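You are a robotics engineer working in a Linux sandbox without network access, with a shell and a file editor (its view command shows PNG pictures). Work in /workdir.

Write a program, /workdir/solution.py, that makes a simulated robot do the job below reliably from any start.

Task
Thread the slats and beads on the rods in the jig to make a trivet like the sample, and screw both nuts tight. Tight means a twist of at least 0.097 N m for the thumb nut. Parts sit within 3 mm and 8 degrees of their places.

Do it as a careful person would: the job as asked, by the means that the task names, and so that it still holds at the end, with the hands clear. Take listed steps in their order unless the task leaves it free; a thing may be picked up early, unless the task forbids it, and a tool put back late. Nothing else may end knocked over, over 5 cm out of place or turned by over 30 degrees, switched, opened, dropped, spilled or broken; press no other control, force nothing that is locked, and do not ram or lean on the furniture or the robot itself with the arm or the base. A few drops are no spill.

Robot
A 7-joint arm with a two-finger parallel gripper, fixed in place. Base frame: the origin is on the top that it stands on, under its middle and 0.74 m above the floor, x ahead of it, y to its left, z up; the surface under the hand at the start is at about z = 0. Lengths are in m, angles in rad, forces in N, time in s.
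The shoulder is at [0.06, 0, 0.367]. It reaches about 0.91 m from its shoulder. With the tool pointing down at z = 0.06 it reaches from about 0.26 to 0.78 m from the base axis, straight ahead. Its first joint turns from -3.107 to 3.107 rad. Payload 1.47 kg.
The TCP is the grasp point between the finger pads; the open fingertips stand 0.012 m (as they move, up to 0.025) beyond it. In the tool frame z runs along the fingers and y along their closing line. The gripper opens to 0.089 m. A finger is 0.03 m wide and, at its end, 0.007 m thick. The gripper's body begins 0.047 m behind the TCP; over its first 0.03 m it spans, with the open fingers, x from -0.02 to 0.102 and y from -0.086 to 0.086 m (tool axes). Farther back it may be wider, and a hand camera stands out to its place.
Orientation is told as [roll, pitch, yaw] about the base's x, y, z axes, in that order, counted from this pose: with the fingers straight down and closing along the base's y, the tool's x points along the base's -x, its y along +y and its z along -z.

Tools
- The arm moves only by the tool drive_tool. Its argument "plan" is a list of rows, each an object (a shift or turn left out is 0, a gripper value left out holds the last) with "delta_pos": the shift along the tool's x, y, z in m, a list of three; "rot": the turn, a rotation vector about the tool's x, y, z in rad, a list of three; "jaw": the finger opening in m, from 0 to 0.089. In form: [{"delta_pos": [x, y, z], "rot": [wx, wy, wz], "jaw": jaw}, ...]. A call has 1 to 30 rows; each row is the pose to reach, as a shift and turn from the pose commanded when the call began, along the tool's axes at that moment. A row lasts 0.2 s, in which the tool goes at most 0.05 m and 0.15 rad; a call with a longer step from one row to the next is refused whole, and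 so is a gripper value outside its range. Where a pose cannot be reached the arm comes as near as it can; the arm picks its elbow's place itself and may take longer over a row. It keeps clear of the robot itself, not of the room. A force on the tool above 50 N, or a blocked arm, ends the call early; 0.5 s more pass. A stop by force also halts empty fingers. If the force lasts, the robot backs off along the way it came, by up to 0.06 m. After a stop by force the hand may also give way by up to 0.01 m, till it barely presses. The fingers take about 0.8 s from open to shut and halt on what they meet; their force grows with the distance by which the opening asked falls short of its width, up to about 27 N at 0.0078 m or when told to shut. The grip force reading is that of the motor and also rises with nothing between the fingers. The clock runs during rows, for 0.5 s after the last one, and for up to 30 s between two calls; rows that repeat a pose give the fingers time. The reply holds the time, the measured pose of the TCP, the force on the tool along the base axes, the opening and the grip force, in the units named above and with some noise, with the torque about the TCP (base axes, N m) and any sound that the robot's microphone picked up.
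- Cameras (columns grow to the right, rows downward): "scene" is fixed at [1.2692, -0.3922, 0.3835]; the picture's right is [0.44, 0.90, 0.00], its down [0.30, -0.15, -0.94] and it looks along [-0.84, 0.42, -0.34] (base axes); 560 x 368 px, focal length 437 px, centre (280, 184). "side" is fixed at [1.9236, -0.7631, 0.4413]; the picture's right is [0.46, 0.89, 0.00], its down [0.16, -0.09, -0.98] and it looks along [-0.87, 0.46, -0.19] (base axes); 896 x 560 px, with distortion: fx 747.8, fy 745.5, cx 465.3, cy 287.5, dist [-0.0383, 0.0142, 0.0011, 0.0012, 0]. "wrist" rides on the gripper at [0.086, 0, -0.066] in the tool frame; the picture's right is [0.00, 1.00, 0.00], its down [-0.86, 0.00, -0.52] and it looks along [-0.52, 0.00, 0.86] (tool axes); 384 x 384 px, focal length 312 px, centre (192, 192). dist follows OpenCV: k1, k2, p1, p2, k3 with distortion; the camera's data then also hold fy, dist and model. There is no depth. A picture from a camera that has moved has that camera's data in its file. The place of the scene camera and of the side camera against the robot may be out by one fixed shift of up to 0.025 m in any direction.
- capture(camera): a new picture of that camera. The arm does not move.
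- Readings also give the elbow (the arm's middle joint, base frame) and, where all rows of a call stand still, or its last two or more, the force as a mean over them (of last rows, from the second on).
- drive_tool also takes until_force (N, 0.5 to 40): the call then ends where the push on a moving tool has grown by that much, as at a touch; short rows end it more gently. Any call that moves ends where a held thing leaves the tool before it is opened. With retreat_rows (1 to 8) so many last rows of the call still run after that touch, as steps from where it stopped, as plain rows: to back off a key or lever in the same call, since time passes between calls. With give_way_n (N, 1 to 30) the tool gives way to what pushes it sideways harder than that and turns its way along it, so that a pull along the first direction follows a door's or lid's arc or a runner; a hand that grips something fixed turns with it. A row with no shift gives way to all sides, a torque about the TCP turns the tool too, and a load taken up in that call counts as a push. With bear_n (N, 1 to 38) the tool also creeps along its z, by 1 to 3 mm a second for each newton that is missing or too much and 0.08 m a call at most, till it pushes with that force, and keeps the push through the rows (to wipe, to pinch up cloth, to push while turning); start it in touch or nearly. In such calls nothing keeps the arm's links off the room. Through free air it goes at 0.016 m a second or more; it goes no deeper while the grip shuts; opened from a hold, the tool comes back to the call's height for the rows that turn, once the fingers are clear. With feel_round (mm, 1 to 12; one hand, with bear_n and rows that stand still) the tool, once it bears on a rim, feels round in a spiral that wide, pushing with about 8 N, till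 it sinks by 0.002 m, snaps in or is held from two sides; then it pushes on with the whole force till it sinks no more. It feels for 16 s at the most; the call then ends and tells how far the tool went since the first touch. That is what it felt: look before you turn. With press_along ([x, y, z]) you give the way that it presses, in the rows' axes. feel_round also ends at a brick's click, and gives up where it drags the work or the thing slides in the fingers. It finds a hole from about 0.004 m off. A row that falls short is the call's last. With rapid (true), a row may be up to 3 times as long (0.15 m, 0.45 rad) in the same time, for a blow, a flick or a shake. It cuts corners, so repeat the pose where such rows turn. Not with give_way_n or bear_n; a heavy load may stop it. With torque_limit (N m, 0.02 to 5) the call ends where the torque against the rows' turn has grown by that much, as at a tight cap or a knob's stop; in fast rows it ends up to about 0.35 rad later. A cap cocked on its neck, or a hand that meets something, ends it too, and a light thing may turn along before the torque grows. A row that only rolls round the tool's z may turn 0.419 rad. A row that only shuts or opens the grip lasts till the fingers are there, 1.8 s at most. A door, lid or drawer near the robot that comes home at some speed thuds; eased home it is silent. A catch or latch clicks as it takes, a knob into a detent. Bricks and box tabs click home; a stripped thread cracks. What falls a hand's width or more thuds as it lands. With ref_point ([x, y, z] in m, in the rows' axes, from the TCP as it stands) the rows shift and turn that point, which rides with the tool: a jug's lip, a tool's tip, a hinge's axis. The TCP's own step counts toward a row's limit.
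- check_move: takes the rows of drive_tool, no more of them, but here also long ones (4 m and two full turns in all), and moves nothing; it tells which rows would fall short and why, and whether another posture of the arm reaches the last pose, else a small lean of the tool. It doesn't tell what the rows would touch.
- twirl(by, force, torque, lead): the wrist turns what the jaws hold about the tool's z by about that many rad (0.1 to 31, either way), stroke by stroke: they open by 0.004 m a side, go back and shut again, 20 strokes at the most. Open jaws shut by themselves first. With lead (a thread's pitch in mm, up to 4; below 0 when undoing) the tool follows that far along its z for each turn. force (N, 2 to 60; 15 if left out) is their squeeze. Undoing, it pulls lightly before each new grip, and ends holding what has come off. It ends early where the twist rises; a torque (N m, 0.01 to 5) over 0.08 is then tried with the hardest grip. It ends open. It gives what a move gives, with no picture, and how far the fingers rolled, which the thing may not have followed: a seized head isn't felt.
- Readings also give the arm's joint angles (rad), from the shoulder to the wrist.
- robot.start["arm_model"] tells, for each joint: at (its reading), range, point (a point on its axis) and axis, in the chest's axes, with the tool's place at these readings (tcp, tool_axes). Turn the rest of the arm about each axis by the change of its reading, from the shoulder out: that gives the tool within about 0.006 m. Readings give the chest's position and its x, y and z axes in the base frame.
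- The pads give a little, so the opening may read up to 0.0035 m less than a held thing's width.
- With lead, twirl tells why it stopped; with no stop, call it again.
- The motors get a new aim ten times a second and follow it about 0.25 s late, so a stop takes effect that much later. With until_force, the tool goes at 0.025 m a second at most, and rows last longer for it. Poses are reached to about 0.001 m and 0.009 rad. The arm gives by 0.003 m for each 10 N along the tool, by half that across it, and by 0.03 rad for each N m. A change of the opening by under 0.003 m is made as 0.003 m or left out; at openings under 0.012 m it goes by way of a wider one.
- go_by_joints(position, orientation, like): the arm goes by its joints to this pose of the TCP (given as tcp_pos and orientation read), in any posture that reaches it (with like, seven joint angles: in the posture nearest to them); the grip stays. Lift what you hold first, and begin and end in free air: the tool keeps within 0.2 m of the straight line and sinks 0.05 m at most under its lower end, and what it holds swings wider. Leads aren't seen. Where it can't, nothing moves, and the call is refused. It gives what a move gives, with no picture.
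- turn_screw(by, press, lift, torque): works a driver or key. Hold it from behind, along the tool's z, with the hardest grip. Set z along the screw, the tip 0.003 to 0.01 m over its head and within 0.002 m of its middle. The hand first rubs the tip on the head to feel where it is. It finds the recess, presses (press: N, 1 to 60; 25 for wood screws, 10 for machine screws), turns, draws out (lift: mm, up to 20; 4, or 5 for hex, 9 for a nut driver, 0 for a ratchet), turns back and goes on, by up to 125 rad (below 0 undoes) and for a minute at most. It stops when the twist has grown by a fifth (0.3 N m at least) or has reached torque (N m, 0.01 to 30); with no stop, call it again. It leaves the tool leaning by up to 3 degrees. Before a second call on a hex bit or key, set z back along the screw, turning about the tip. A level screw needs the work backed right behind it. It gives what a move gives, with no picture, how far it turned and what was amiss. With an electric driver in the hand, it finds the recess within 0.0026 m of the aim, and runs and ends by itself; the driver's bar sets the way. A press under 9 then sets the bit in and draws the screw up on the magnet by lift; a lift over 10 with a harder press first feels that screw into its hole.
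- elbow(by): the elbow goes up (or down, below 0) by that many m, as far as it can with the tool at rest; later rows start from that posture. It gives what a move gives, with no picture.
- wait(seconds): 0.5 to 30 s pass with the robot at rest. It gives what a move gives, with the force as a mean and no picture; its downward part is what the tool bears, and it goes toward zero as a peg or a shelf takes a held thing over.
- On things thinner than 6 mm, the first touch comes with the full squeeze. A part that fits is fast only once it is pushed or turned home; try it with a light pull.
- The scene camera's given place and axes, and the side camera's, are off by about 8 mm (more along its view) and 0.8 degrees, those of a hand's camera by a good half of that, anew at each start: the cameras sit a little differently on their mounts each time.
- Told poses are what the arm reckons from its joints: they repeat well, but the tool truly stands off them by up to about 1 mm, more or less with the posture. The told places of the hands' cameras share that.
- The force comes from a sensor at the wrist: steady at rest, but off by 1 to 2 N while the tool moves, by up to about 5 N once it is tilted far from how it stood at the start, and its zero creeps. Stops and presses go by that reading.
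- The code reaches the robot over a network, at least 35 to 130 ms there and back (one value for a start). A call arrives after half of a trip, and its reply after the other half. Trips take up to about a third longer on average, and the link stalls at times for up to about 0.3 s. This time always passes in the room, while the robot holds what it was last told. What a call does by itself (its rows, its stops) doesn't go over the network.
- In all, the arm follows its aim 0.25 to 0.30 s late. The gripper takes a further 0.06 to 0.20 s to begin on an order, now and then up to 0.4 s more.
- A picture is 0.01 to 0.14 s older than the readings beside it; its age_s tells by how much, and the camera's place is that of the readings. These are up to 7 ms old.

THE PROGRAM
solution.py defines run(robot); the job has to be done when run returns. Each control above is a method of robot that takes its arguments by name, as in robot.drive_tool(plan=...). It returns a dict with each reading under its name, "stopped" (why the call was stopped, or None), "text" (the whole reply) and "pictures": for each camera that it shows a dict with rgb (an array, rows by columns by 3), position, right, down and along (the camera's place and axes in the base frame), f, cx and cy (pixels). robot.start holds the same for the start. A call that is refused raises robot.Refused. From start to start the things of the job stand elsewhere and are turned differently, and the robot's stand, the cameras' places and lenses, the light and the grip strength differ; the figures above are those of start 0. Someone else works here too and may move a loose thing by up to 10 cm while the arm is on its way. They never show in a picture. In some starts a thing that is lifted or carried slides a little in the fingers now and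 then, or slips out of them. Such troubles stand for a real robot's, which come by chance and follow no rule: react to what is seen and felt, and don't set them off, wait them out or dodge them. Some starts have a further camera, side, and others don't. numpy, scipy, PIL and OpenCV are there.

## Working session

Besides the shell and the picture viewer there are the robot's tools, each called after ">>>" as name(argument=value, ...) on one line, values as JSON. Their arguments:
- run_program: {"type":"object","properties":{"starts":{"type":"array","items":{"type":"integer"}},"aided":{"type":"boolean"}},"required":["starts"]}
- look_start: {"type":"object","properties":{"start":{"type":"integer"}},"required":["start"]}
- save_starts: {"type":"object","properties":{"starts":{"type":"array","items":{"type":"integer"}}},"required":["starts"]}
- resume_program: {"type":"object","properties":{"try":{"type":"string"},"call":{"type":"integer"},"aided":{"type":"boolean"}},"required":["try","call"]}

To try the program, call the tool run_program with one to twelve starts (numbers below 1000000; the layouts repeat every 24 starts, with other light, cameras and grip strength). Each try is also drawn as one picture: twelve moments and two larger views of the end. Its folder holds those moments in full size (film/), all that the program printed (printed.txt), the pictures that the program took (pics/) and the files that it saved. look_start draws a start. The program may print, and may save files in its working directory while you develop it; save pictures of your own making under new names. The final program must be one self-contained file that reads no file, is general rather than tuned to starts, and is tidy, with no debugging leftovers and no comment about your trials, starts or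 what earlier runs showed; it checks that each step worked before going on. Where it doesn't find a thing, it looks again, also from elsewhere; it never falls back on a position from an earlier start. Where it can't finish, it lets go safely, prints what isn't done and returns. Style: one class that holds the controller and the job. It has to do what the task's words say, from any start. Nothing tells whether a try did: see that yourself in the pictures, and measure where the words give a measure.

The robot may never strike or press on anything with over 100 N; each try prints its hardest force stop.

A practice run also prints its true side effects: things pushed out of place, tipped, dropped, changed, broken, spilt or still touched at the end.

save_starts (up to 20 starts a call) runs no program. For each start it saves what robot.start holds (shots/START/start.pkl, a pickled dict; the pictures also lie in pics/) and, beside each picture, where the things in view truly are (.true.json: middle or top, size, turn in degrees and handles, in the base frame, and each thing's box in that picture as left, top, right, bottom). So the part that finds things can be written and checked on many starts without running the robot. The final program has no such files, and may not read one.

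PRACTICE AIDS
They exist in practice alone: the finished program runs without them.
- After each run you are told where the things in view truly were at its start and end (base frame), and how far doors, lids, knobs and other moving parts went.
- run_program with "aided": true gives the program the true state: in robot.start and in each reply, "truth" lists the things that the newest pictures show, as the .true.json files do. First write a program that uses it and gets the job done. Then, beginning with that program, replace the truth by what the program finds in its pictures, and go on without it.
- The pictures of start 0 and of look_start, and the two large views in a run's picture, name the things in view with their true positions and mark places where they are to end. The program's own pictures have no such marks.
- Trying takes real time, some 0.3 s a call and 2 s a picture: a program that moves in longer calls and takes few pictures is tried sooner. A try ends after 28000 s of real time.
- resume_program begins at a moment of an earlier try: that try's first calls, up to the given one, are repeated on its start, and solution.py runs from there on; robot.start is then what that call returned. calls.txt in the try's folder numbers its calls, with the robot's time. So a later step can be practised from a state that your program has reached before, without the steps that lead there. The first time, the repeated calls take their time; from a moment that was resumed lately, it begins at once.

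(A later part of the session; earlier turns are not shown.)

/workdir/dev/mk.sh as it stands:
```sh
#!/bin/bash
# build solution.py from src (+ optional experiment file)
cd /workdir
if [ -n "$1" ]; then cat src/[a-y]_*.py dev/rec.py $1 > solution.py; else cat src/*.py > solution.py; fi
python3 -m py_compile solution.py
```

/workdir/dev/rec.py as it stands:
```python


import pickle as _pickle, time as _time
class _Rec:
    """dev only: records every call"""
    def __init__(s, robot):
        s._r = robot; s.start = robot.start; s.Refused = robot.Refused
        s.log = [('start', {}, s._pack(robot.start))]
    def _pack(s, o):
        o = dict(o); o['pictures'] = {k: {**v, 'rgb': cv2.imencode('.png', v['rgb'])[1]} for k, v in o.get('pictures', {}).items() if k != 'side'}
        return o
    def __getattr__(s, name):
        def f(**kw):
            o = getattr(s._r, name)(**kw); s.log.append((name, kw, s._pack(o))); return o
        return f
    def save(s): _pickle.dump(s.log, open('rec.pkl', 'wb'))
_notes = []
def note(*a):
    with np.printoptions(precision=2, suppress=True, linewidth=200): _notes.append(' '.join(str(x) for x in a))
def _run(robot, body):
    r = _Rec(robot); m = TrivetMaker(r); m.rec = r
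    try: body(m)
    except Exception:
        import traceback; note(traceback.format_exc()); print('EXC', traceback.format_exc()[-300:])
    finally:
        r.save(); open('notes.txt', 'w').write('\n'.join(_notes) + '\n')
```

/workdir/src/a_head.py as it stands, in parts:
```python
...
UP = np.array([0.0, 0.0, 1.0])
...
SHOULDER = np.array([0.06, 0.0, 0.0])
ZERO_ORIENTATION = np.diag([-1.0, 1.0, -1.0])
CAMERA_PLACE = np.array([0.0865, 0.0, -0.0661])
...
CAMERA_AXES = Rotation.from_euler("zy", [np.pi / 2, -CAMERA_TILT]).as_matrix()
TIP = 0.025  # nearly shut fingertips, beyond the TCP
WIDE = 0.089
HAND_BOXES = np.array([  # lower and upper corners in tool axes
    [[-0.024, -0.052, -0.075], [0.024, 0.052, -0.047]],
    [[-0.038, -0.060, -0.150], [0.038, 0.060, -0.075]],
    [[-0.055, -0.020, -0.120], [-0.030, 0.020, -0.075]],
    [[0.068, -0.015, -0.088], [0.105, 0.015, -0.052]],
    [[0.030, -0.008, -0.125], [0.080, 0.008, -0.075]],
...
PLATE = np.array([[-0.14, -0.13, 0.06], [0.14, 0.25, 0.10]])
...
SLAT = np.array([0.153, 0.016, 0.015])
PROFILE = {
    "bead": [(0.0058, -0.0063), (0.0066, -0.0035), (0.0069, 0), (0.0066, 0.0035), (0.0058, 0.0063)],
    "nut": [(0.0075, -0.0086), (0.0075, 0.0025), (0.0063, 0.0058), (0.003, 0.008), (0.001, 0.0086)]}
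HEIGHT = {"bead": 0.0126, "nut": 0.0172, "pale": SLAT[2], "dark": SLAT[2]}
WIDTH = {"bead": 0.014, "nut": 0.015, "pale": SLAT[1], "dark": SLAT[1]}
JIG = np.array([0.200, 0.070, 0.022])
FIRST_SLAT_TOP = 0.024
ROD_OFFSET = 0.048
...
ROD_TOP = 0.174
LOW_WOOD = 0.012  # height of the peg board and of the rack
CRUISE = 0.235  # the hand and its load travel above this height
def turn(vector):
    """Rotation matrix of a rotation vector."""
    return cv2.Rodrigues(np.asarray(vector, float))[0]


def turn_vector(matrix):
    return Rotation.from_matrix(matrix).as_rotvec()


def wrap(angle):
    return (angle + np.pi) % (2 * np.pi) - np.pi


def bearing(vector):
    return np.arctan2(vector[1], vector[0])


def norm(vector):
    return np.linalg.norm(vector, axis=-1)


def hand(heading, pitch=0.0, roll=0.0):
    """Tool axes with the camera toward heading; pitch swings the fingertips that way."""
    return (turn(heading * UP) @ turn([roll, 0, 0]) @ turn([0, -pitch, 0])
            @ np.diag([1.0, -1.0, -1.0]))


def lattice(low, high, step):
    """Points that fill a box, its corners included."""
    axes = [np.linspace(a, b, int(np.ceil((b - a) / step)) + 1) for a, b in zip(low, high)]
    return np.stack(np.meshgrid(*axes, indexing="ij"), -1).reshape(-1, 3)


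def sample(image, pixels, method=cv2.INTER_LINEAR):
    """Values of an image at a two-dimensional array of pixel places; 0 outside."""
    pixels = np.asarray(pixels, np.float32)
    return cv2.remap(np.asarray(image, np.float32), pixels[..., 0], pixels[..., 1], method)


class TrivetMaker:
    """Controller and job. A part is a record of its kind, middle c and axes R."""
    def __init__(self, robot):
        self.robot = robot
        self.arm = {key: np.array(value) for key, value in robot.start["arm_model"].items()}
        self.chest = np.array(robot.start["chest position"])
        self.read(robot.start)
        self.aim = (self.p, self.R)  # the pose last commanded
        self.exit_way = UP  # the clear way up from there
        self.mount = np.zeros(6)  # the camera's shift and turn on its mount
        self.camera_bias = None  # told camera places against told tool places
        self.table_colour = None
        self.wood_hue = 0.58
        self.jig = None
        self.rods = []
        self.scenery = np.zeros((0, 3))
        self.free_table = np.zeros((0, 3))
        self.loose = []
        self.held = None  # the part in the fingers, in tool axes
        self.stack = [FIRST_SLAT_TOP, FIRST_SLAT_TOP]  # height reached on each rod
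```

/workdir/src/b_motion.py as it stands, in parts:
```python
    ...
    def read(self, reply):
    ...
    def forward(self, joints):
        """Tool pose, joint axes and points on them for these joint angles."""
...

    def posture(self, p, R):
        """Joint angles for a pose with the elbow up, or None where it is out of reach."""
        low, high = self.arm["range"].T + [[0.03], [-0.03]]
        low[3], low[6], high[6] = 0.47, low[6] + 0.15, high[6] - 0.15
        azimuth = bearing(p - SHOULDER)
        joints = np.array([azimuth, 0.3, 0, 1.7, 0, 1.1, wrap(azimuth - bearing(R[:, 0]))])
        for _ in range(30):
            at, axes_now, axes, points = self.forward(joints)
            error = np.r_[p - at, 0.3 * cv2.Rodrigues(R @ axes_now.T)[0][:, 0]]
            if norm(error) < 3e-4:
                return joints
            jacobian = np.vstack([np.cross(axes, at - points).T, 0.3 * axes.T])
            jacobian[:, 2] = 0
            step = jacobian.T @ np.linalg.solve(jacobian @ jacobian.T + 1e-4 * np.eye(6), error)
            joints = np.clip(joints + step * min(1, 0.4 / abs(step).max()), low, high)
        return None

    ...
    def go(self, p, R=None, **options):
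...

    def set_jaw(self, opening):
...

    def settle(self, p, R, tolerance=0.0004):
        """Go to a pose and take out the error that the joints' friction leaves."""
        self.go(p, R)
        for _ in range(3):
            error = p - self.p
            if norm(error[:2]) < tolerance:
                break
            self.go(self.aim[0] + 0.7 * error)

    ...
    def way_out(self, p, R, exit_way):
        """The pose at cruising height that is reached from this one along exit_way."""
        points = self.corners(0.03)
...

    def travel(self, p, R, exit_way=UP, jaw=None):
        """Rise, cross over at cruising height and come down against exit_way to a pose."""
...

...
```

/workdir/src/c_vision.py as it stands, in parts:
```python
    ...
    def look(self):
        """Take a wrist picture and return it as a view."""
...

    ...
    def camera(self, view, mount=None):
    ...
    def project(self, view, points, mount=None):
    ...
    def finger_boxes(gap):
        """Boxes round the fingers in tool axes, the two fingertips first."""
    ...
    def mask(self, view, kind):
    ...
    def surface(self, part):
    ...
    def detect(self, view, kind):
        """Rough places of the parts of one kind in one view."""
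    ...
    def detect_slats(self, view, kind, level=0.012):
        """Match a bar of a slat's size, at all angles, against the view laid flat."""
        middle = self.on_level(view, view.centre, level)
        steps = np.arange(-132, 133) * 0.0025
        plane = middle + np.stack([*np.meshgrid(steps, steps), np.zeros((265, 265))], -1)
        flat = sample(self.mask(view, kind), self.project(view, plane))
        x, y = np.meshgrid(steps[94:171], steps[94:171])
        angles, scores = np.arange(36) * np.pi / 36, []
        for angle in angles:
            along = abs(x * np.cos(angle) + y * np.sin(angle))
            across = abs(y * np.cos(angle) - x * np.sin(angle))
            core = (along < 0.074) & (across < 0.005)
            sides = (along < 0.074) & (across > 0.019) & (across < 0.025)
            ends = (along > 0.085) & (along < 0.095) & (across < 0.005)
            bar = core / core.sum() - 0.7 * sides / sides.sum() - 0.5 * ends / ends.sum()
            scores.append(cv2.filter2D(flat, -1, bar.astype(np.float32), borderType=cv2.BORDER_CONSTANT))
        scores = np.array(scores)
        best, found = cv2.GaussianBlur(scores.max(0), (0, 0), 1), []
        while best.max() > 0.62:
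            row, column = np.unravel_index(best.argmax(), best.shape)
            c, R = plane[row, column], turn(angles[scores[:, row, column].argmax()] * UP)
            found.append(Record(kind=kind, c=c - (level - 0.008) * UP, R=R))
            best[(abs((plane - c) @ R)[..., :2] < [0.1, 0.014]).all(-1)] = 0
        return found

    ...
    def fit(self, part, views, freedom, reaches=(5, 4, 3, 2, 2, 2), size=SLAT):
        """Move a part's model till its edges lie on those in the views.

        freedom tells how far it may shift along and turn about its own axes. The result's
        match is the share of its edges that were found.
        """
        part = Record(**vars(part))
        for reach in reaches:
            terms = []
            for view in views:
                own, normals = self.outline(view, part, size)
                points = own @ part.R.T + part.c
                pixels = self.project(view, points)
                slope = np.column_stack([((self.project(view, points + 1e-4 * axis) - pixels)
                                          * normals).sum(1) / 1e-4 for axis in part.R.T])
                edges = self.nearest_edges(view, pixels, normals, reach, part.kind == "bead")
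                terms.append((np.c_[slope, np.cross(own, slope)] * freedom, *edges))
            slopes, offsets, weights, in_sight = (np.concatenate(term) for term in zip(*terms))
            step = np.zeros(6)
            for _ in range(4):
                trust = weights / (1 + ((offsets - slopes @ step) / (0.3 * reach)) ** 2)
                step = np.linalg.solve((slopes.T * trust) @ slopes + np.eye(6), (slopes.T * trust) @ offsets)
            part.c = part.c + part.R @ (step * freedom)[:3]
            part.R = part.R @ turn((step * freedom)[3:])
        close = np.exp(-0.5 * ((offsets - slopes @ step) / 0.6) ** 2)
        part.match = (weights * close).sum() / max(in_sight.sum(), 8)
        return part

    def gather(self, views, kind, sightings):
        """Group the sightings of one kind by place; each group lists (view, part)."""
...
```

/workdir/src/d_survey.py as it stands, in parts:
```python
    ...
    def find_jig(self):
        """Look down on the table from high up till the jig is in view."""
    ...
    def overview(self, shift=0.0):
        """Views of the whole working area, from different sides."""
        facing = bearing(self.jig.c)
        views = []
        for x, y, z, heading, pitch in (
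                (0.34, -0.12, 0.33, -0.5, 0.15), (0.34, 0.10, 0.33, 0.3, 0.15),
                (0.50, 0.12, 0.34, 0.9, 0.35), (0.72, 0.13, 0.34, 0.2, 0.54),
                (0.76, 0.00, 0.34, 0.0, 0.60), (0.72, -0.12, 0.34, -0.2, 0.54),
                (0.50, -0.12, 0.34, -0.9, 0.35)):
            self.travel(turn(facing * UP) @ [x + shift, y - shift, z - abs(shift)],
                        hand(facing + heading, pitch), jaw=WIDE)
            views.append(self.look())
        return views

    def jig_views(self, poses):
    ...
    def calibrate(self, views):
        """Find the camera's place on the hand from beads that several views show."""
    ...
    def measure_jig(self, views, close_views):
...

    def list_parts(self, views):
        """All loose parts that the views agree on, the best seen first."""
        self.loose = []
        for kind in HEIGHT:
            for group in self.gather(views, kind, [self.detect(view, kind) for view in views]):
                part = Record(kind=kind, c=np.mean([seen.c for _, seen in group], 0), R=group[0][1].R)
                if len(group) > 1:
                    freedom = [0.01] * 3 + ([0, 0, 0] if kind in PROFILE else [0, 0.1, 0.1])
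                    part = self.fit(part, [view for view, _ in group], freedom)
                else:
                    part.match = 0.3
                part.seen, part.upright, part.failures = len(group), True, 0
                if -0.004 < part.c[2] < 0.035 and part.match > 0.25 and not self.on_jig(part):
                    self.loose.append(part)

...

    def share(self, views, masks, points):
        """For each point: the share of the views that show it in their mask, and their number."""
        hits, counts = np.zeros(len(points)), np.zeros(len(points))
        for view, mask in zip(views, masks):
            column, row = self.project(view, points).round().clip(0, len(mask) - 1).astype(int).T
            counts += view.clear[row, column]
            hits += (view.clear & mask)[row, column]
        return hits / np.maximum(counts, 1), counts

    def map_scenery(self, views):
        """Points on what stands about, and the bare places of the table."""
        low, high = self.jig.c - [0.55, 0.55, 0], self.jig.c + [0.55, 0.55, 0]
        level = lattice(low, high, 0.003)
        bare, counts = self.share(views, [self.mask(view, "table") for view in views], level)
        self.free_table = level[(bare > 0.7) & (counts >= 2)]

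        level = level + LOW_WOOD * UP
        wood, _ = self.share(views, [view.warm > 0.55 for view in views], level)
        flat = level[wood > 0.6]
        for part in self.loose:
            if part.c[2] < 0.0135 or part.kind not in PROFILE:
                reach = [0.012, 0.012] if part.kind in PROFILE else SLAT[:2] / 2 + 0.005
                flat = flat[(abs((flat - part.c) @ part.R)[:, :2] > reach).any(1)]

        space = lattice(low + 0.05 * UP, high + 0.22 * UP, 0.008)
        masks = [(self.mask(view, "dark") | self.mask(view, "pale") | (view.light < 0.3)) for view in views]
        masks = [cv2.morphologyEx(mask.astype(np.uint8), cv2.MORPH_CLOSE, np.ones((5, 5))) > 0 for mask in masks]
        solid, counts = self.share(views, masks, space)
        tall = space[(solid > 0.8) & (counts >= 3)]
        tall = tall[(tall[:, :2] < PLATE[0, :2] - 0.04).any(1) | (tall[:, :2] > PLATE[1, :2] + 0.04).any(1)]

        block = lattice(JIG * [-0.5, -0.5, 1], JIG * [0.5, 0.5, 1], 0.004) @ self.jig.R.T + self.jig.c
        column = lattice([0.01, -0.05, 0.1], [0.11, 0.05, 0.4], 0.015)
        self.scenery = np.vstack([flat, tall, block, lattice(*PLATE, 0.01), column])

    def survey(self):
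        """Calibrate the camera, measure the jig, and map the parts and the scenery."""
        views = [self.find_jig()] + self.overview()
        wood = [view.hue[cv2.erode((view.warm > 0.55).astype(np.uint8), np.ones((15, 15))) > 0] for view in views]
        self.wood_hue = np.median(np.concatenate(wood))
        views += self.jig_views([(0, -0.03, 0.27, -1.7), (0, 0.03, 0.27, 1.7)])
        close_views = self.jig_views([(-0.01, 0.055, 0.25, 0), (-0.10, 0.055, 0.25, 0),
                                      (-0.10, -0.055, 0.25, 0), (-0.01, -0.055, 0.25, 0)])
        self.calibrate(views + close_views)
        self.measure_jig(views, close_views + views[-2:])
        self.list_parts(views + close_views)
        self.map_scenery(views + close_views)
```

```bash
cd /workdir && python3 - <<'E'
import re
s=open('src/a_head.py').read()
s=s.replace("""ZERO_ORIENTATION =""","""WRIST = (0.2468, 0.0761)  # the wrist's centre: behind the TCP and beside the tool's axis
REACH = 0.6485  # from the shoulder to the wrist's centre
ZERO_ORIENTATION =""")
s=s.replace("""LOW_WOOD =""","""SAMPLE_TOP = 0.189  # height of the sample's top slat
SAMPLE_BOXES = np.array([[[-0.091, -0.031, 0], [0.091, 0.031, 0.041]],
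                         [[-0.078, -0.010, 0], [0.078, 0.010, 0.211]]])
ORDER = ("pale", "dark", "pale", "dark", "pale")  # the sample's slats, each on two beads
LOW_WOOD =""")
s=s.replace("FIRST_SLAT_TOP = 0.024","FIRST_SLAT_TOP = 0.026")
s=s.replace("""        self.jig = None
""","""        self.jig = None
        self.sample = None
""")
s=s.replace("""        self.held = None ""","""        self.wanted = {"bead": 2 * len(ORDER), "nut": 2, "pale": ORDER.count("pale"),
                       "dark": ORDER.count("dark")}
        self.held = None """)
s=s.replace("def sample(image","def probe(image")
open('src/a_head.py','w').write(s)
for f in ('c_vision','d_survey'):
    s=open(f'src/{f}.py').read()
    s=re.sub(r'(?<![_.\w])sample\(','probe(',s)
    open(f'src/{f}.py','w').write(s)

s=open('src/b_motion.py').read()
s=s.replace("""        low, high = self.arm["range"].T""","""        x, y, z = (SHOULDER + self.chest - p) @ R
        if np.hypot(np.hypot(x, y) - WRIST[1], z + WRIST[0]) > REACH:
            return None
        low, high = self.arm["range"].T""")
open('src/b_motion.py','w').write(s)

s=open('src/c_vision.py').read()
s=s.replace("c=c - (level - 0.008) * UP, R=R","c=c - 0.004 * UP, R=R")
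s=s.replace("""        part.match = (weights * close).sum() / max(in_sight.sum(), 8)
""","""        part.support = (weights * close).sum()
        part.match = part.support / max(in_sight.sum(), 8)
""")
s=s.replace("""        freedom tells how far it may shift along and turn about its own axes. The result's
        match is the share of its edges that were found.
""","""        freedom tells how far it may shift along and turn about its own axes. The result's
        support is the number of edge points that were found, its match their share.
""")
s+='''
    def covers(self, view, corners, points):
        """Whether the convex body with these corners hides each point, or lies behind it."""
        hull = cv2.convexHull(self.project(view, corners).astype(np.float32))
        return [cv2.pointPolygonTest(hull, tuple(pixel.tolist()), False) >= 0
                for pixel in self.project(view, points)]

    def hole_contrast(self, part, views):
        """How clearly the views show holes where the part should have them."""
        ring = np.array([[np.cos(angle), np.sin(angle), 0] for angle in np.arange(12) * np.pi / 6])
        places, rim = ([0], 0.0052) if part.kind in PROFILE else ([-ROD_OFFSET, ROD_OFFSET], 0.0062)
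        contrasts, weights = [0], [1e-6]
        for view, x, side in product(views, places, (-1,) if part.kind == "nut" else (-1, 1)):
            middle = np.array([x, 0, side * HEIGHT[part.kind] / 2])
            eye = (self.camera(view)[0] - part.c) @ part.R - middle
            pixels = self.project(view, (middle + np.array([0.0013 * ring, rim * ring])) @ part.R.T + part.c)
            if side * eye[2] > 0.35 * norm(eye) and probe(view.clear, pixels).min() > 0.99:
                inside, around = np.log(probe(view.root, pixels))
                contrasts.append(2 * np.median(norm(inside - np.median(around, 0))) / 3 ** 0.5)
                weights.append(side * eye[2] / norm(eye) ** 3)
        return np.average(contrasts, weights=weights)

    def attitude(self, part, views):
        """Fit a part standing and lying in all likely ways, and return the best fit."""
        guesses = []
        if part.kind in PROFILE:
            guesses.append((np.eye(3), [0.01, 0.01, 0.003, 0, 0, 0]))
            for yaw in np.arange(12 if part.kind == "nut" else 6) * np.pi / 6:
                guesses.append((turn(yaw * UP) @ turn([0, np.pi / 2, 0]), [0.003, 0.01, 0.01, 0.3, 0, 0]))
        else:
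            level = self.face_up(part.R)
            for roll, side in product((-0.25, 0, 0.25), (0, np.pi / 2)):
                guesses.append((level @ turn([roll + side, 0, 0]), [0.01, 0.01, 0.01, 0.1, 0.1, 0.1]))
        fits = [self.fit(Record(**{**vars(part), "R": R}), views, freedom) for R, freedom in guesses]
        for fit in fits:
            fit.holes = self.hole_contrast(fit, views)
            fit.upright = abs(fit.R[2, 2]) > 0.7
        return max(fits, key=lambda fit: fit.match + (part.kind != "nut") * 0.4 * min(fit.holes, 0.7))

    @staticmethod
    def face_up(R):
        """A slat's axes turned about its length so that z is the normal of its upper face."""
        return max((R @ turn([quarter * np.pi / 2, 0, 0]) for quarter in range(4)), key=lambda R: R[2, 2])

'''
open('src/c_vision.py','w').write(s)

s=open('src/d_survey.py').read()
s=s.replace("""                (0.34, -0.12, 0.33, -0.5, 0.15), (0.34, 0.10, 0.33, 0.3, 0.15),
                (0.50, 0.12, 0.34, 0.9, 0.35), (0.72, 0.13, 0.34, 0.2, 0.54),
                (0.76, 0.00, 0.34, 0.0, 0.60), (0.72, -0.12, 0.34, -0.2, 0.54),
                (0.50, -0.12, 0.34, -0.9, 0.35)):""","""                (0.34, -0.12, 0.33, -0.5, 0.15), (0.34, 0.10, 0.33, 0.3, 0.15),
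                (0.38, 0.22, 0.40, 0.9, 0.40), (0.54, 0.20, 0.38, 1.1, 0.40),
                (0.72, 0.15, 0.34, 0.2, 0.50), (0.77, 0.00, 0.34, 0.0, 0.60),
                (0.75, -0.14, 0.34, -0.2, 0.50), (0.66, -0.06, 0.34, -0.3, 0.70),
                (0.50, -0.12, 0.34, -0.9, 0.35)):""")
a=s.index("    def list_parts(");b=s.index("    def share(")
s=s[:a]+'''    def find_sample(self, views):
        """Place the sample by its top slat."""
        slats = [self.fit(slat, views, [0.01, 0.01, 0.003, 0, 0, 0.1])
                 for view in views for slat in self.detect_slats(view, "pale", SAMPLE_TOP)]
        slats = [slat for slat in slats if slat.match > 0.5 and abs(slat.c[2] + 0.004 - SAMPLE_TOP) < 0.008]
        if slats:
            self.sample = max(slats, key=lambda slat: slat.support)
            self.sample.c[2] = 0

    def towers(self, step=1.0):
        """Points in the sample's base, in the sample, and in the stack on the jig."""
        stack = lattice([*(-SLAT[:2] / 2), JIG[2]], [*(SLAT[:2] / 2), max(self.stack)], step)
        return [lattice(*box, step) @ self.sample.R.T + self.sample.c for box in SAMPLE_BOXES] + [
            stack @ self.jig.R.T + self.jig.c]

    def sightings(self, view, kind):
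        parts = self.detect(view, kind)
        if not parts:
            return []
        hidden = np.any([self.covers(view, tower, np.array([part.c for part in parts]))
                         for tower in self.towers()], 0)
        return [part for part, out in zip(parts, hidden) if not out]

    @staticmethod
    def overlap(part, other):
        """Whether a part's middle lies in the place that another takes up."""
        offset = (part.c - other.c) * [1, 1, 0]
        if other.kind in PROFILE:
            return norm(offset) < 0.011
        along = offset @ other.R[:, 0]
        return abs(along) < SLAT[0] / 2 + 0.003 and norm(offset - along * other.R[:, 0]) < 0.012

    def list_parts(self, views):
        """List the loose parts that the views agree on; return the sightings left in doubt."""
        self.loose, doubtful = [], []
        for kinds in (("pale", "dark"), ("nut",), ("bead",)):
            groups = [group for kind in kinds
                      for group in self.gather(views, kind, [self.sightings(view, kind) for view in views])]
            for group in sorted(groups, key=len, reverse=True):
                part = Record(kind=group[0][1].kind, c=np.mean([seen.c for _, seen in group], 0),
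                              R=group[0][1].R, views=[view for view, _ in group], failures=0)
                if self.wanted[part.kind] == 0 or any(self.overlap(part, other) for other in self.loose):
                    continue
                if part.kind not in PROFILE:
                    part.views = [view for view in views if probe(view.clear, self.project(view, part.c)[None, None])]
                if len(part.views) > 1:
                    part = self.fit(part, part.views, [0.01] * 3 + [0, 0.1, 0.1] * (part.kind not in PROFILE)
                                    + [0, 0, 0] * (part.kind in PROFILE))
                    if part.kind not in PROFILE or part.match < 0.7:
                        part = self.attitude(part, part.views)
                    if part.match > 0.6 and 0.003 < part.c[2] < 0.036:
                        self.loose.append(part)
                        continue
                doubtful.append(group[0][1])
        return [part for part in doubtful if not any(self.overlap(part, other) for other in self.loose)]

    def short_of(self, kind):
        return sum(part.kind == kind for part in self.loose) < self.wanted[kind]

    def views_of(self, place):
        """Two views of a place from cruising height."""
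        views, azimuth = [], bearing(place - SHOULDER)
        for swing in (-0.7, 0.7):
            for pitch in (0.25, 0.5, 0.75, 0.0):
                R = hand(azimuth + swing * (0.4 if pitch > 0.3 else 1), pitch)
                sight = R @ CAMERA_AXES[:, 2]
                p = place + sight * 0.36 / sight[2] - R @ CAMERA_PLACE
                if norm((p - SHOULDER)[:2]) > 0.24 and self.posture(p, R) is not None:
                    self.travel(p, R, jaw=WIDE)
                    views.append(self.look())
                    break
        return views

    def take_stock(self, views):
        """List the loose parts, looking again where some are missing, and map the scenery."""
        doubtful = self.list_parts(views)
        for part in [part for part in doubtful if self.short_of(part.kind)][:6]:
            if self.short_of(part.kind) and not any(self.overlap(part, other) for other in self.loose):
                views = views + self.views_of(part.c)
                self.list_parts(views)
        if any(self.short_of(kind) for kind in self.wanted):
            views = views + self.overview(-0.04)
            self.list_parts(views)
        self.map_scenery(views)

'''+s[b:]
a=s.index("    def map_scenery(")
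s=s[:a]+'''    def map_scenery(self, views):
        """Points on what stands about, and the bare places of the table."""
        level = lattice(self.jig.c - [0.55, 0.55, 0], self.jig.c + [0.55, 0.55, 0], 0.003)
        side = round(len(level) ** 0.5)
        bare, counts = self.share(views, [self.mask(view, "table") for view in views], level)
        self.free_table = level[(bare > 0.7) & (counts >= 2)]

        wood, _ = self.share(views, [view.warm > 0.55 for view in views], level + LOW_WOOD * UP)
        flat = level[wood > 0.6] + LOW_WOOD * UP
        for part in self.loose:
            if part.c[2] < 0.0135:
                axes = turn(bearing(part.R[:, 0]) * UP)
                reach = [0.012, 0.012] if part.kind in PROFILE else SLAT[:2] / 2 + 0.005
                flat = flat[(abs((flat - part.c) @ axes)[:, :2] > reach).any(1)]

        across = self.jig.R[:, 1] * np.sign((self.sample.c - self.jig.c) @ self.jig.R[:, 1])
        base = (abs((level - self.sample.c) @ self.sample.R) < SAMPLE_BOXES[0, 1] + 0.02).all(1)
        covered = (bare < 0.1) & (counts >= 2) & ~base & ((level - self.jig.c) @ across > 0.15)
        wide = ndimage.binary_opening(covered.reshape(side, side), np.ones((9, 9)))
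        rim = level[(wide & ~ndimage.binary_erosion(wide)).ravel()][::3]
        clutter = np.vstack([rim + height * UP for height in np.arange(1, 12) * 0.01])

        block = lattice(JIG * [-0.5, -0.5, 1], JIG * [0.5, 0.5, 1], 0.004) @ self.jig.R.T + self.jig.c
        column = lattice([0.01, -0.05, 0.1], [0.11, 0.05, 0.4], 0.015)
        self.scenery = np.vstack([flat, clutter, block, lattice(*PLATE, 0.01), column])

    def survey(self):
        """Calibrate the camera, measure the jig, and map the parts and the scenery."""
        views = [self.find_jig()] + self.overview()
        wood = [view.hue[cv2.erode((view.warm > 0.55).astype(np.uint8), np.ones((15, 15))) > 0] for view in views]
        self.wood_hue = np.median(np.concatenate(wood))
        views += self.jig_views([(0, -0.03, 0.27, -1.7), (0, 0.03, 0.27, 1.7)])
        close_views = self.jig_views([(-0.01, 0.055, 0.25, 0), (-0.10, 0.055, 0.25, 0),
                                      (-0.10, -0.055, 0.25, 0), (-0.01, -0.055, 0.25, 0)])
        self.calibrate(views + close_views)
        self.measure_jig(views, close_views + views[-2:])
        self.find_sample(views)
        if not self.sample:
            views += self.overview(-0.06)
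            self.find_sample(views)
        if not self.sample:
            raise RuntimeError("the sample was not found")
        self.take_stock(views + close_views)

'''
open('src/d_survey.py','w').write(s)
E
cat > src/e_plan.py <<'E'
    # ------------------------------------------------------------------ planning

    def obstacles(self, without=None):
        """Points on everything that the hand must not touch."""
        parts = [self.surface(part) for part in self.loose if part is not without]
        rods = [lattice(rod + FIRST_SLAT_TOP * UP, rod + ROD_TOP * UP, 0.004) for rod in self.rods]
        return np.vstack([self.scenery, *parts, *rods, *self.towers(0.008)])

    def corners(self, gap):
        """Corners of the boxes round the fingers and the hand, in tool axes."""
        boxes = np.vstack([self.finger_boxes(gap), HAND_BOXES])
        return boxes[:, list(product((0, 1), repeat=3)), [0, 1, 2]].reshape(-1, 3)

    def clearance(self, p, R, gap, points, exit_way=None):
        """Least distance from the hand to the points, at a pose and on its way out."""
        boxes = np.vstack([self.finger_boxes(gap), HAND_BOXES])
        middles, halves = boxes.mean(1), np.diff(boxes, axis=1)[:, 0] / 2
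        halves[4:] += 0.003
        local, least = (points - p) @ R, 0.02
        for rise in (0,) if exit_way is None else (0, 0.012, 0.03, 0.05, 0.08, 0.11, 0.15):
            near = local - rise * exit_way @ R if rise else local
            near = near[(abs(near - [0.025, 0, -0.135]) < [0.1, 0.1, 0.18]).all(1)]
            if len(near):
                outside = abs(near[:, None] - middles) - halves
                least = min(least, (norm(np.maximum(outside, 0)) + np.minimum(outside.max(-1), 0)).min())
            if least < -0.002:
                break
        return least

    def arm_clearance(self, joints, points):
        """Least distance from the wrist and the forearm to the points and to the table."""
        links = self.forward(joints)[3]
        forearm = np.linspace(links[5], links[3], 8)[:4]
        distances = norm(points[points[:, 2] > 0.04][:, None] - forearm)
        return min(distances.min(), forearm[:, 2].min()) - 0.065

    def best_pose(self, options, points):
        """The option of least cost that can be reached, tight clearance counted as a cost."""
        best = None
        for option in sorted(options, key=lambda option: option.cost):
            if best and option.cost >= best.cost:
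                break
            for exit_way in [UP] + [-option.R[:, 2]] * int(-0.99 < option.R[2, 2] < -0.7):
                over = self.way_out(option.p, option.R, exit_way)
                if not (self.within_reach(option.p, option.R) and self.within_reach(*over)):
                    continue
                room = self.clearance(option.p, option.R, option.gap, points, exit_way)
                cost = option.cost + 20 * max(0, 1 - room / 0.005) ** 2
                if room < -0.001 or (best and cost >= best.cost):
                    continue
                joints = self.posture(option.p, option.R)
                if joints is not None and self.posture(*over) is not None and self.arm_clearance(joints, points) > 0:
                    best = Record(**{**vars(option), "cost": cost, "room": room, "exit_way": exit_way})
        return best

    def round_grips(self, part):
        """Ways to grip a bead or a nut by its sides."""
        azimuth, bottom = bearing(part.c - SHOULDER), self.surface(part)[:, 2].min()
        tips = bottom + (0.0065 if bottom > 0.006 else 0.0035) - 0.001 * (not part.upright)
        headings = azimuth + np.arange(-10, 11) * np.pi / 12
        if not part.upright:
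            headings = bearing(part.R[:, 2]) + np.array([0, -0.2, 0.2, np.pi, np.pi - 0.2, np.pi + 0.2])
        for heading, pitch, spare, extra in product(
                headings, np.arange(-4, 5) * 0.175, (0.014, 0.007), (0, 0.004 if part.upright else 0.002)):
            R, gap = hand(heading, pitch), WIDTH[part.kind] + spare
            cost = 1.5 * (spare < 0.01) + 1000 * extra + 3 * (pitch != 0) + 6 * abs(pitch)
            cost += 0.5 * abs(wrap(heading - azimuth))
            x = -0.01 * np.clip(pitch / 0.35, -1, 1)
            if not part.upright:
                aligned = R[:2, 0] @ part.R[:2, 2] / norm(R[:2, 0])
                cost += 100 * (1 - abs(aligned)) + 8 * (part.kind == "nut" and aligned < 0)
                x = -0.01 if pitch >= 0 else x
            p = part.c - R @ [x, 0, TIP]
            p[2] = tips + extra - 0.001 * (pitch != 0) - (self.corners(gap) @ R.T)[:, 2].min()
            yield Record(p=p, R=R, gap=gap, cost=cost, square=pitch == 0)

    def slat_grips(self, part):
        """Ways to grip a slat across; one on its side is taken near its top edge."""
        azimuth, frame = bearing(part.c - SHOULDER), self.face_up(part.R)
        section = lattice(SLAT * [0, -0.5, -0.5], SLAT * [0, 0.5, 0.5], 1.0) @ part.R.T
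        top_edges = section[np.argsort(section @ frame[:, 2])[2:]]
        bites = {0.0115: 0, 0.0085: 1, 0.0055: 4, 0.0035: 9} if part.upright else {0.0055: 0, 0.008: 3, 0.0035: 9}
        for flip, pitch, roll in product((0, np.pi), np.arange(-5, 6) * 0.12, np.arange(-6, 7) * 0.08):
            R = frame @ hand(flip, pitch, roll)
            turning = abs(wrap(bearing(R[:, 0]) - azimuth))
            if turning > 2.8 or not self.within_reach(part.c - 0.07 * turn(azimuth * UP)[:, 0], R):
                continue
            for spare in (0.014, 0.008, 0.005):
                gap = np.ptp(section @ R[:, 1]) + spare
                lowest = (self.corners(gap) @ R.T)[:, 2].min()
                for along, bite in product((0, -0.018, 0.018, -0.04, 0.04, -0.06, 0.06), bites):
                    square = pitch == 0 and roll == 0 and abs(along) < 0.02
                    x = -0.01 * np.clip(pitch / 0.35, -1, 1)
                    p = part.c + along * frame[:, 0] - R @ [x, 0, TIP - bite - (top_edges @ R[:, 2]).max()]
                    if p[2] + lowest > 0.0012:
                        cost = (bites[bite] + 300 * (0.014 - spare) + 60 * abs(along) + 3 * (not square)
                                + 5 * abs(pitch) + 15 * abs(roll) + 0.5 * turning)
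                        yield Record(p=p, R=R, gap=gap, cost=cost, square=square)

    def grip_for(self, part):
        grips = self.round_grips(part) if part.kind in PROFILE else self.slat_grips(part)
        return self.best_pose(grips, self.obstacles(part))

    def clear_spots(self, lean):
        """Ways to set the held part on bare table; lean is the tool's axes at heading zero."""
        taken = np.vstack([self.surface(part) for part in self.loose] + self.towers())
        cells = np.round(self.free_table[:, :2] / 0.004).astype(int) + 300
        free = np.zeros((600, 600), bool)
        free[tuple(cells.T)] = True
        free[tuple((np.round(taken[:, :2] / 0.004).astype(int) + 300).T)] = False
        room = ndimage.distance_transform_edt(free) * 0.004
        for spot, swing in product(lattice([0, -0.7, 0], [0.7, 0.7, 0], 0.02), np.arange(-4, 5) * np.pi / 6):
            if not 0.3 < norm(spot - SHOULDER) < 0.62:
                continue
            R = turn((bearing(spot - SHOULDER) + swing) * UP) @ lean
            body = self.surface(self.held) @ R.T
            p = spot - [*(R @ self.held.c)[:2], body[:, 2].min()]
            margin = room[tuple((np.round((p + body)[:, :2] / 0.004).astype(int) + 300).T)].min()
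            if margin > 0.012:
                cost = 3 * norm(spot[:2] - self.p[:2]) + 0.5 * abs(swing) + 150 * max(0, 0.04 - margin)
                yield Record(p=p, R=R, gap=0.034, cost=cost)

E
cat > src/f_handle.py <<'E'
    # ------------------------------------------------------------------ handling

    def holding(self):
        """Whether the part is still between the fingers."""
        if self.held and self.gap < WIDTH[self.held.kind] - 0.005:
            self.held = None
        return self.held is not None

    def placed(self, part, p, R):
        """A part given in tool axes, in the base frame."""
        return Record(**{**vars(part), "c": p + R @ part.c, "R": R @ part.R})

    def taken(self, part, p, R):
        """A part given in the base frame, in tool axes."""
        return Record(**{**vars(part), "c": (part.c - p) @ R, "R": R.T @ part.R})

    def inspect(self, part):
        """Hover over a part and measure it. Returns the grip for it, or None if it is gone."""
        part.upright = abs(part.R[2, 2]) > 0.7
        for _ in range(3):
            grip = self.grip_for(part)
            if not grip:
                return None
            hover = grip.p + 0.045 * grip.exit_way
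            near = norm(self.p - hover) < 0.008 and norm(turn_vector(self.R.T @ grip.R)) < 0.15
            if not (self.go(hover, grip.R, jaw=grip.gap) if near
                    else self.travel(hover, grip.R, grip.exit_way, grip.gap)):
                return None
            view = self.look()
            seen = self.attitude(part, part.views + [view])
            close = self.fit(seen, [view], np.r_[abs(seen.R[2]) < 0.7, 0, 0, 0] * 0.005)
            if close.match < 0.5 or norm(close.c - seen.c) > 0.004:
                return None
            change = turn_vector(part.R.T @ close.R)
            if part.kind in PROFILE:
                change = np.cross(part.R[:, 2], close.R[:, 2])
            elif seen.upright == part.upright:
                change = turn_vector(self.face_up(part.R).T @ self.face_up(close.R))
            grip.p = grip.p + close.c - part.c
            steady = norm(close.c - part.c) < 0.003 and norm(change) < (0.2 if part.kind in PROFILE else 0.05)
            vars(part).update(vars(close))
            if steady:
                return grip
        return None

    def pick(self, part):
        """Take a part from where it lies. False if that did not work."""
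        grip = self.inspect(part)
        if not grip:
            return False
        self.settle(grip.p + 0.02 * grip.exit_way, grip.R, 0.0007, until_force=6)
        down = self.go(self.aim[0] - 0.02 * grip.exit_way, until_force=6, step=0.004)
        if not down and norm(self.p - grip.p) > 0.003:
            return False
        self.set_jaw(0)
        if abs(self.gap - WIDTH[part.kind]) > (0.003 if grip.square else 0.007):
            self.set_jaw(grip.gap)
            return False
        self.loose = [other for other in self.loose if other is not part]
        self.held = self.taken(part, self.p, self.R)
        self.held.c[1], self.held.square = 0, grip.square
        if part.kind not in PROFILE and grip.square:
            self.held.R = np.round(self.held.R)
        return True

    def put_down(self):
        """Set the held part on a bare spot, standing it up if it was taken for that."""
        part, level = self.held, self.R
        if part.kind in PROFILE:
            lean = turn(-bearing(level[:, 0]) * UP) @ level
            dome_forward = part.R[0, 2] > 0 or part.kind == "bead"
            if not part.upright and part.c[0] < -0.005 and dome_forward:
                lean = hand(0, np.pi / 3)
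        else:
            faces = self.face_up(level @ part.R)
            lean = faces.T @ level
            lean = turn(-np.round(bearing(lean[:, 0]) / np.pi) * np.pi * UP) @ lean
            if not part.upright and part.square:
                lean = hand(0, 0, 0.92)
        spot = self.best_pose(self.clear_spots(lean), self.obstacles())
        if not spot:
            raise RuntimeError("there is no bare spot to set a part on")
        if not self.travel(spot.p + 0.012 * spot.exit_way, spot.R, spot.exit_way) or not self.holding():
            return
        self.go(spot.p - 0.004 * UP, until_force=3, step=0.002)
        self.let_go()

    def let_go(self):
        self.set_jaw(0.03)
        self.held = None

E
cat > src/g_build.py <<'E'
    # ------------------------------------------------------------------ building

    def check_held(self):
        """Measure the part in the fingers from a picture; False if it does not show there."""
        view = self.look()
        part = self.placed(self.held, view.p, view.R)
        if part.kind in PROFILE:
            part.R, freedom = view.R * [1, -1, -1], [0.01, 0, 0, 0, 0, 0]
        else:
            freedom = [0.01, 0.0005, 0.003, 0.01, 0.1, 0.01]
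        part = self.fit(part, [view], freedom, (10, 8, 5, 3, 2, 2))
        if part.match > 0.4:
            self.held = self.taken(part, view.p, view.R)
        return part.match > 0.4

    def over_rods(self, place):
        """The tool's pose that holds the part just on the rods' tips."""
        R = hand(bearing(self.jig.R[:, 0]))
        if self.held.kind not in PROFILE:
            length = self.held.R[:, 0] * np.sign(self.held.R[0, 0])
            R = R @ turn(np.cross(length, [1, 0, 0]))
        return place + (ROD_TOP + HEIGHT[self.held.kind] / 2) * UP - R @ self.held.c, R

    def start_on_rods(self, place, depth):
        """Bring the held part over its place and lower it by depth past the rods' tips."""
        p, R = self.over_rods(place)
        if not self.travel(p + 0.03 * UP + 0.04 * self.jig.R[:, 1], R):
            return False
        for x, y in ((0, 0), (0, 0), (2, 0), (-2, 0), (0, 2), (0, -2), (3.5, 0), (-3.5, 0)):
            if not (self.holding() and self.check_held()):
                return False
            p, R = self.over_rods(place + self.jig.R @ [x, y, 0] / 1000)
            self.go(p + 0.015 * UP, R)
            self.settle(p + 0.006 * UP, R, until_force=4)
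            if self.go(self.aim[0] - (0.006 + depth) * UP, until_force=4, step=0.002):
                return self.holding()
            self.go(self.aim[0] + 0.03 * UP)
        return False

    def thread(self, place, seat):
        """Thread the held part, carry it down as far as the hand can follow, and let it go."""
        if not self.start_on_rods(place, 0.005):
            return False
        p, R = self.aim
        points = np.vstack([lattice(rod + seat * UP, rod + ROD_TOP * UP, 0.004) for rod in self.rods])
        lowest = seat + 0.0015 + HEIGHT[self.held.kind] / 2 - (R @ self.held.c)[2]
        while p[2] > lowest and self.clearance(p - 0.004 * UP, R, self.gap, points) > 0.002:
            p = p - 0.001 * UP
        self.go(p, until_force=6, step=0.005)
        self.let_go()
        self.go(*self.way_out(*self.aim, UP))
        return True

    def seated(self, kind, place, seat):
        """Whether a picture shows the part at its place in the stack."""
        part = Record(kind=kind, c=place + (seat + HEIGHT[kind] / 2) * UP, R=self.jig.R)
        freedom = [0.001, 0.001, 0.003, 0, 0, 0] if kind in PROFILE else [0.001, 0.001, 0.003, 0.02, 0.03, 0.01]
        seen = self.fit(part, [self.look()], freedom)
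        return seen.match > 0.4 and norm(seen.c - part.c) < 0.003

    def screw(self, rod):
        """Set the held nut on a rod and turn it tight."""
        return False

    def fetch(self, kind):
        """Get a part of this kind into the fingers, upright and gripped squarely."""
        for _ in range(8):
            parts = [part for part in self.loose if part.kind == kind]
            if parts:
                part = min(parts, key=lambda part: norm(part.c - self.jig.c))
                if self.pick(part):
                    if self.held.upright and self.held.square:
                        return
                    self.put_down()
            self.take_stock(self.overview())
        raise RuntimeError(f"no {kind} part could be picked up")

    def add(self, kind, rods):
        """Add one part to the stack, on the rods with these numbers."""
        place, seat = np.mean([self.rods[k] for k in rods], 0), max(self.stack[k] for k in rods)
        for _ in range(5):
            self.fetch(kind)
            if self.thread(place, seat):
                self.seated(kind, place, seat)
                self.wanted[kind] -= 1
                for k in rods:
                    self.stack[k] = seat + HEIGHT[kind]
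                return
            if self.holding():
                self.put_down()
            self.take_stock(self.overview())
        raise RuntimeError(f"a {kind} part could not be threaded")

    def build(self):
        for colour in ORDER:
            self.add("bead", [0])
            self.add("bead", [1])
            self.add(colour, [0, 1])

E
python3 - <<'E'
s=open('/workdir/src/b_motion.py').read()
s=s.replace('''    def posture(self, p, R):
        """Joint angles for a pose with the elbow up, or None where it is out of reach."""
        x, y, z = (SHOULDER + self.chest - p) @ R
        if np.hypot(np.hypot(x, y) - WRIST[1], z + WRIST[0]) > REACH:
            return None
''','''    def within_reach(self, p, R):
        x, y, z = (SHOULDER + self.chest - p) @ R
        return np.hypot(np.hypot(x, y) - WRIST[1], z + WRIST[0]) < REACH

    def posture(self, p, R):
        """Joint angles for a pose with the elbow up, or None where it is out of reach."""
''')
s=s.replace('''    def settle(self, p, R, tolerance=0.0004):''','''    def settle(self, p, R, tolerance=0.0005, **guard):''')
s=s.replace('''        self.go(p, R)
        for _ in range(3):''','''        self.go(p, R, **guard)
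        for _ in range(3):''')
open('/workdir/src/b_motion.py','w').write(s)
s=open('/workdir/dev/rec.py').read()
s=s.replace('''def _run(robot, body):
    r = _Rec(robot); m = TrivetMaker(r); m.rec = r
''','''def _fmt(x):
    if isinstance(x, Record):
        if hasattr(x, 'kind'):
            t = np.degrees(np.arccos(min(1, abs(x.R[2, 2]))))
            return '%s%s t%.0f m%.2f h%.2f v%d' % (x.kind, (x.c * 1000).round(1), t, getattr(x, 'match', -1), getattr(x, 'holes', -1), len(getattr(x, 'views', [])))
        if hasattr(x, 'cost'):
            return 'pose%s tilt %.0f gap %.0f cost %.1f room %.1f sq %s' % ((x.p * 1000).round(0), np.degrees(np.arccos(-x.R[2, 2] * 0.999999)), x.gap * 1000, x.cost, x.room * 1000, getattr(x, 'square', None))
    if isinstance(x, np.ndarray) and x.size < 4: return str((x * 1000).round(1))
    if isinstance(x, (list, np.ndarray)) and len(x) > 2: return '[%d]' % len(x)
    if isinstance(x, float): return '%.4f' % x
    return str(x)[:40]
def _trace(m, r):
    depth = [0]
    def wrapm(name, extra=None):
        f = getattr(m, name, None)
        if f is None: return
        def g(*a, **k):
            depth[0] += 1; t = _time.process_time()
            try: o = f(*a, **k)
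            finally: depth[0] -= 1
            with np.printoptions(suppress=True):
                note(' ' * depth[0] + '#%d %s(%s) -> %s' % (len(r.log) - 1, name, ', '.join(_fmt(x) for x in a), _fmt(o)), extra() if extra else '', '[%.0fs]' % (_time.process_time() - t) if _time.process_time() - t > 8 else '')
            return o
        setattr(m, name, g)
    for n in ('inspect', 'put_down', 'thread', 'seated', 'screw', 'add', 'start_on_rods', 'views_of', 'best_pose', 'press_home'): wrapm(n)
    wrapm('pick', lambda: 'gap %.1f held %s' % (m.gap * 1000, _fmt(m.held)))
    wrapm('check_held', lambda: _fmt(m.held))
    wrapm('measure_jig', lambda: 'mount %s rods %s %s' % ((m.mount * 1000).round(1), _fmt(m.rods[0]), _fmt(m.rods[1])))
    wrapm('take_stock', lambda: ''.join('\\n      ' + _fmt(p) for p in m.loose))
    d = m.drive
    def drive(*a, **k):
        o = d(*a, **k)
        if not o: note('    #%d drive stopped at' % (len(r.log) - 1), m.p * 1000, 'aim', a[0][-1][0] * 1000, 'F', m.force, str(m.reply['stopped'])[:90])
        return o
    m.drive = drive
def _run(robot, body):
    r = _Rec(robot); m = TrivetMaker(r); m.rec = r; _trace(m, r)
''')
open('/workdir/dev/rec.py','w').write(s)
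E
cat > dev/e4.py <<'E'
def body(m):
    m.survey(); m.build()
def run(robot): _run(robot,body)
E
dev/mk.sh dev/e4.py && python3 -m pyflakes solution.py 2>/dev/null | head
```

```text
(no output)
```

>>> run_program(starts=[1], aided=true)

```text
start 1: the program ran to its end; ended at 1830 s after 937 calls; force stops 0; side effects: none; picture: runs/011_start1/film.png
truly, at the start (base frame, m): black bead middle [0.389, -0.2, 0.006], turned -42.0 degrees; black bead middle [0.304, -0.259, 0.006], turned 152.0 degrees; pale slat middle [0.761, -0.263, 0.008], turned 4.0 degrees; black bead middle [0.441, -0.188, 0.006], turned -135.0 degrees; black bead middle [0.393, 0.066, 0.006], turned 100.0 degrees; dark slat middle [0.773, 0.105, 0.008], turned -18.0 degrees; black bead middle [0.337, 0.072, 0.006], turned 82.0 degrees; black bead middle [0.39, -0.006, 0.006], turned -20.0 degrees; pale slat middle [0.62, -0.166, 0.008], turned 101.0 degrees; black bead middle [0.349, -0.114, 0.006], turned -112.0 degrees; black bead middle [0.502, 0.097, 0.006], turned 152.0 degrees; dark slat middle [0.827, 0.013, 0.015], turned -10.0 degrees; black bead middle [0.182, -0.284, 0.006], turned -90.0 degrees; black bead middle [0.301, -0.022, 0.018], turned 20.0 degrees; pale slat middle [0.603, 0.064, 0.008], turned 91.0 degrees; thumb nut middle [0.492, -0.027, 0.009], turned 68.0 degrees
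truly, at the end (base frame, m): black bead middle [0.528, -0.072, 0.046], turned -53.0 degrees; black bead middle [0.528, -0.072, 0.086], turned -166.0 degrees; pale slat middle [0.761, -0.263, 0.008], turned 4.0 degrees; black bead middle [0.528, -0.072, 0.033], turned -104.0 degrees; black bead middle [0.432, -0.072, 0.058], turned 88.0 degrees; dark slat middle [0.601, 0.229, 0.008], turned -8.0 degrees; black bead middle [0.683, 0.066, 0.006], turned 151.0 degrees; black bead middle [0.432, -0.072, 0.033], turned -65.0 degrees; pale slat middle [0.482, -0.05, 0.031], turned -179.0 degrees; black bead middle [0.432, -0.073, 0.046], turned -117.0 degrees; black bead middle [0.528, -0.072, 0.058], turned 145.0 degrees; dark slat middle [0.827, 0.013, 0.015], turned -10.0 degrees; black bead middle [0.182, -0.284, 0.006], turned -90.0 degrees; black bead middle [0.432, -0.073, 0.086], turned 17.0 degrees; pale slat middle [0.481, -0.072, 0.072], turned 0.0 degrees; thumb nut middle [0.492, -0.026, 0.009], turned 68.0 degrees
EXC py", line 1142, in g
    try: o = f(*a, **k)
             ~^^^^^^^^^
  File "solution.py", line 1087, in add
    self.fetch(kind)
    ~~~~~~~~~~^^^^^^
  File "solution.py", line 1081, in fetch
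    raise RuntimeError(f"no {kind} part could be picked up")
RuntimeError: no dark part could be picked up
```

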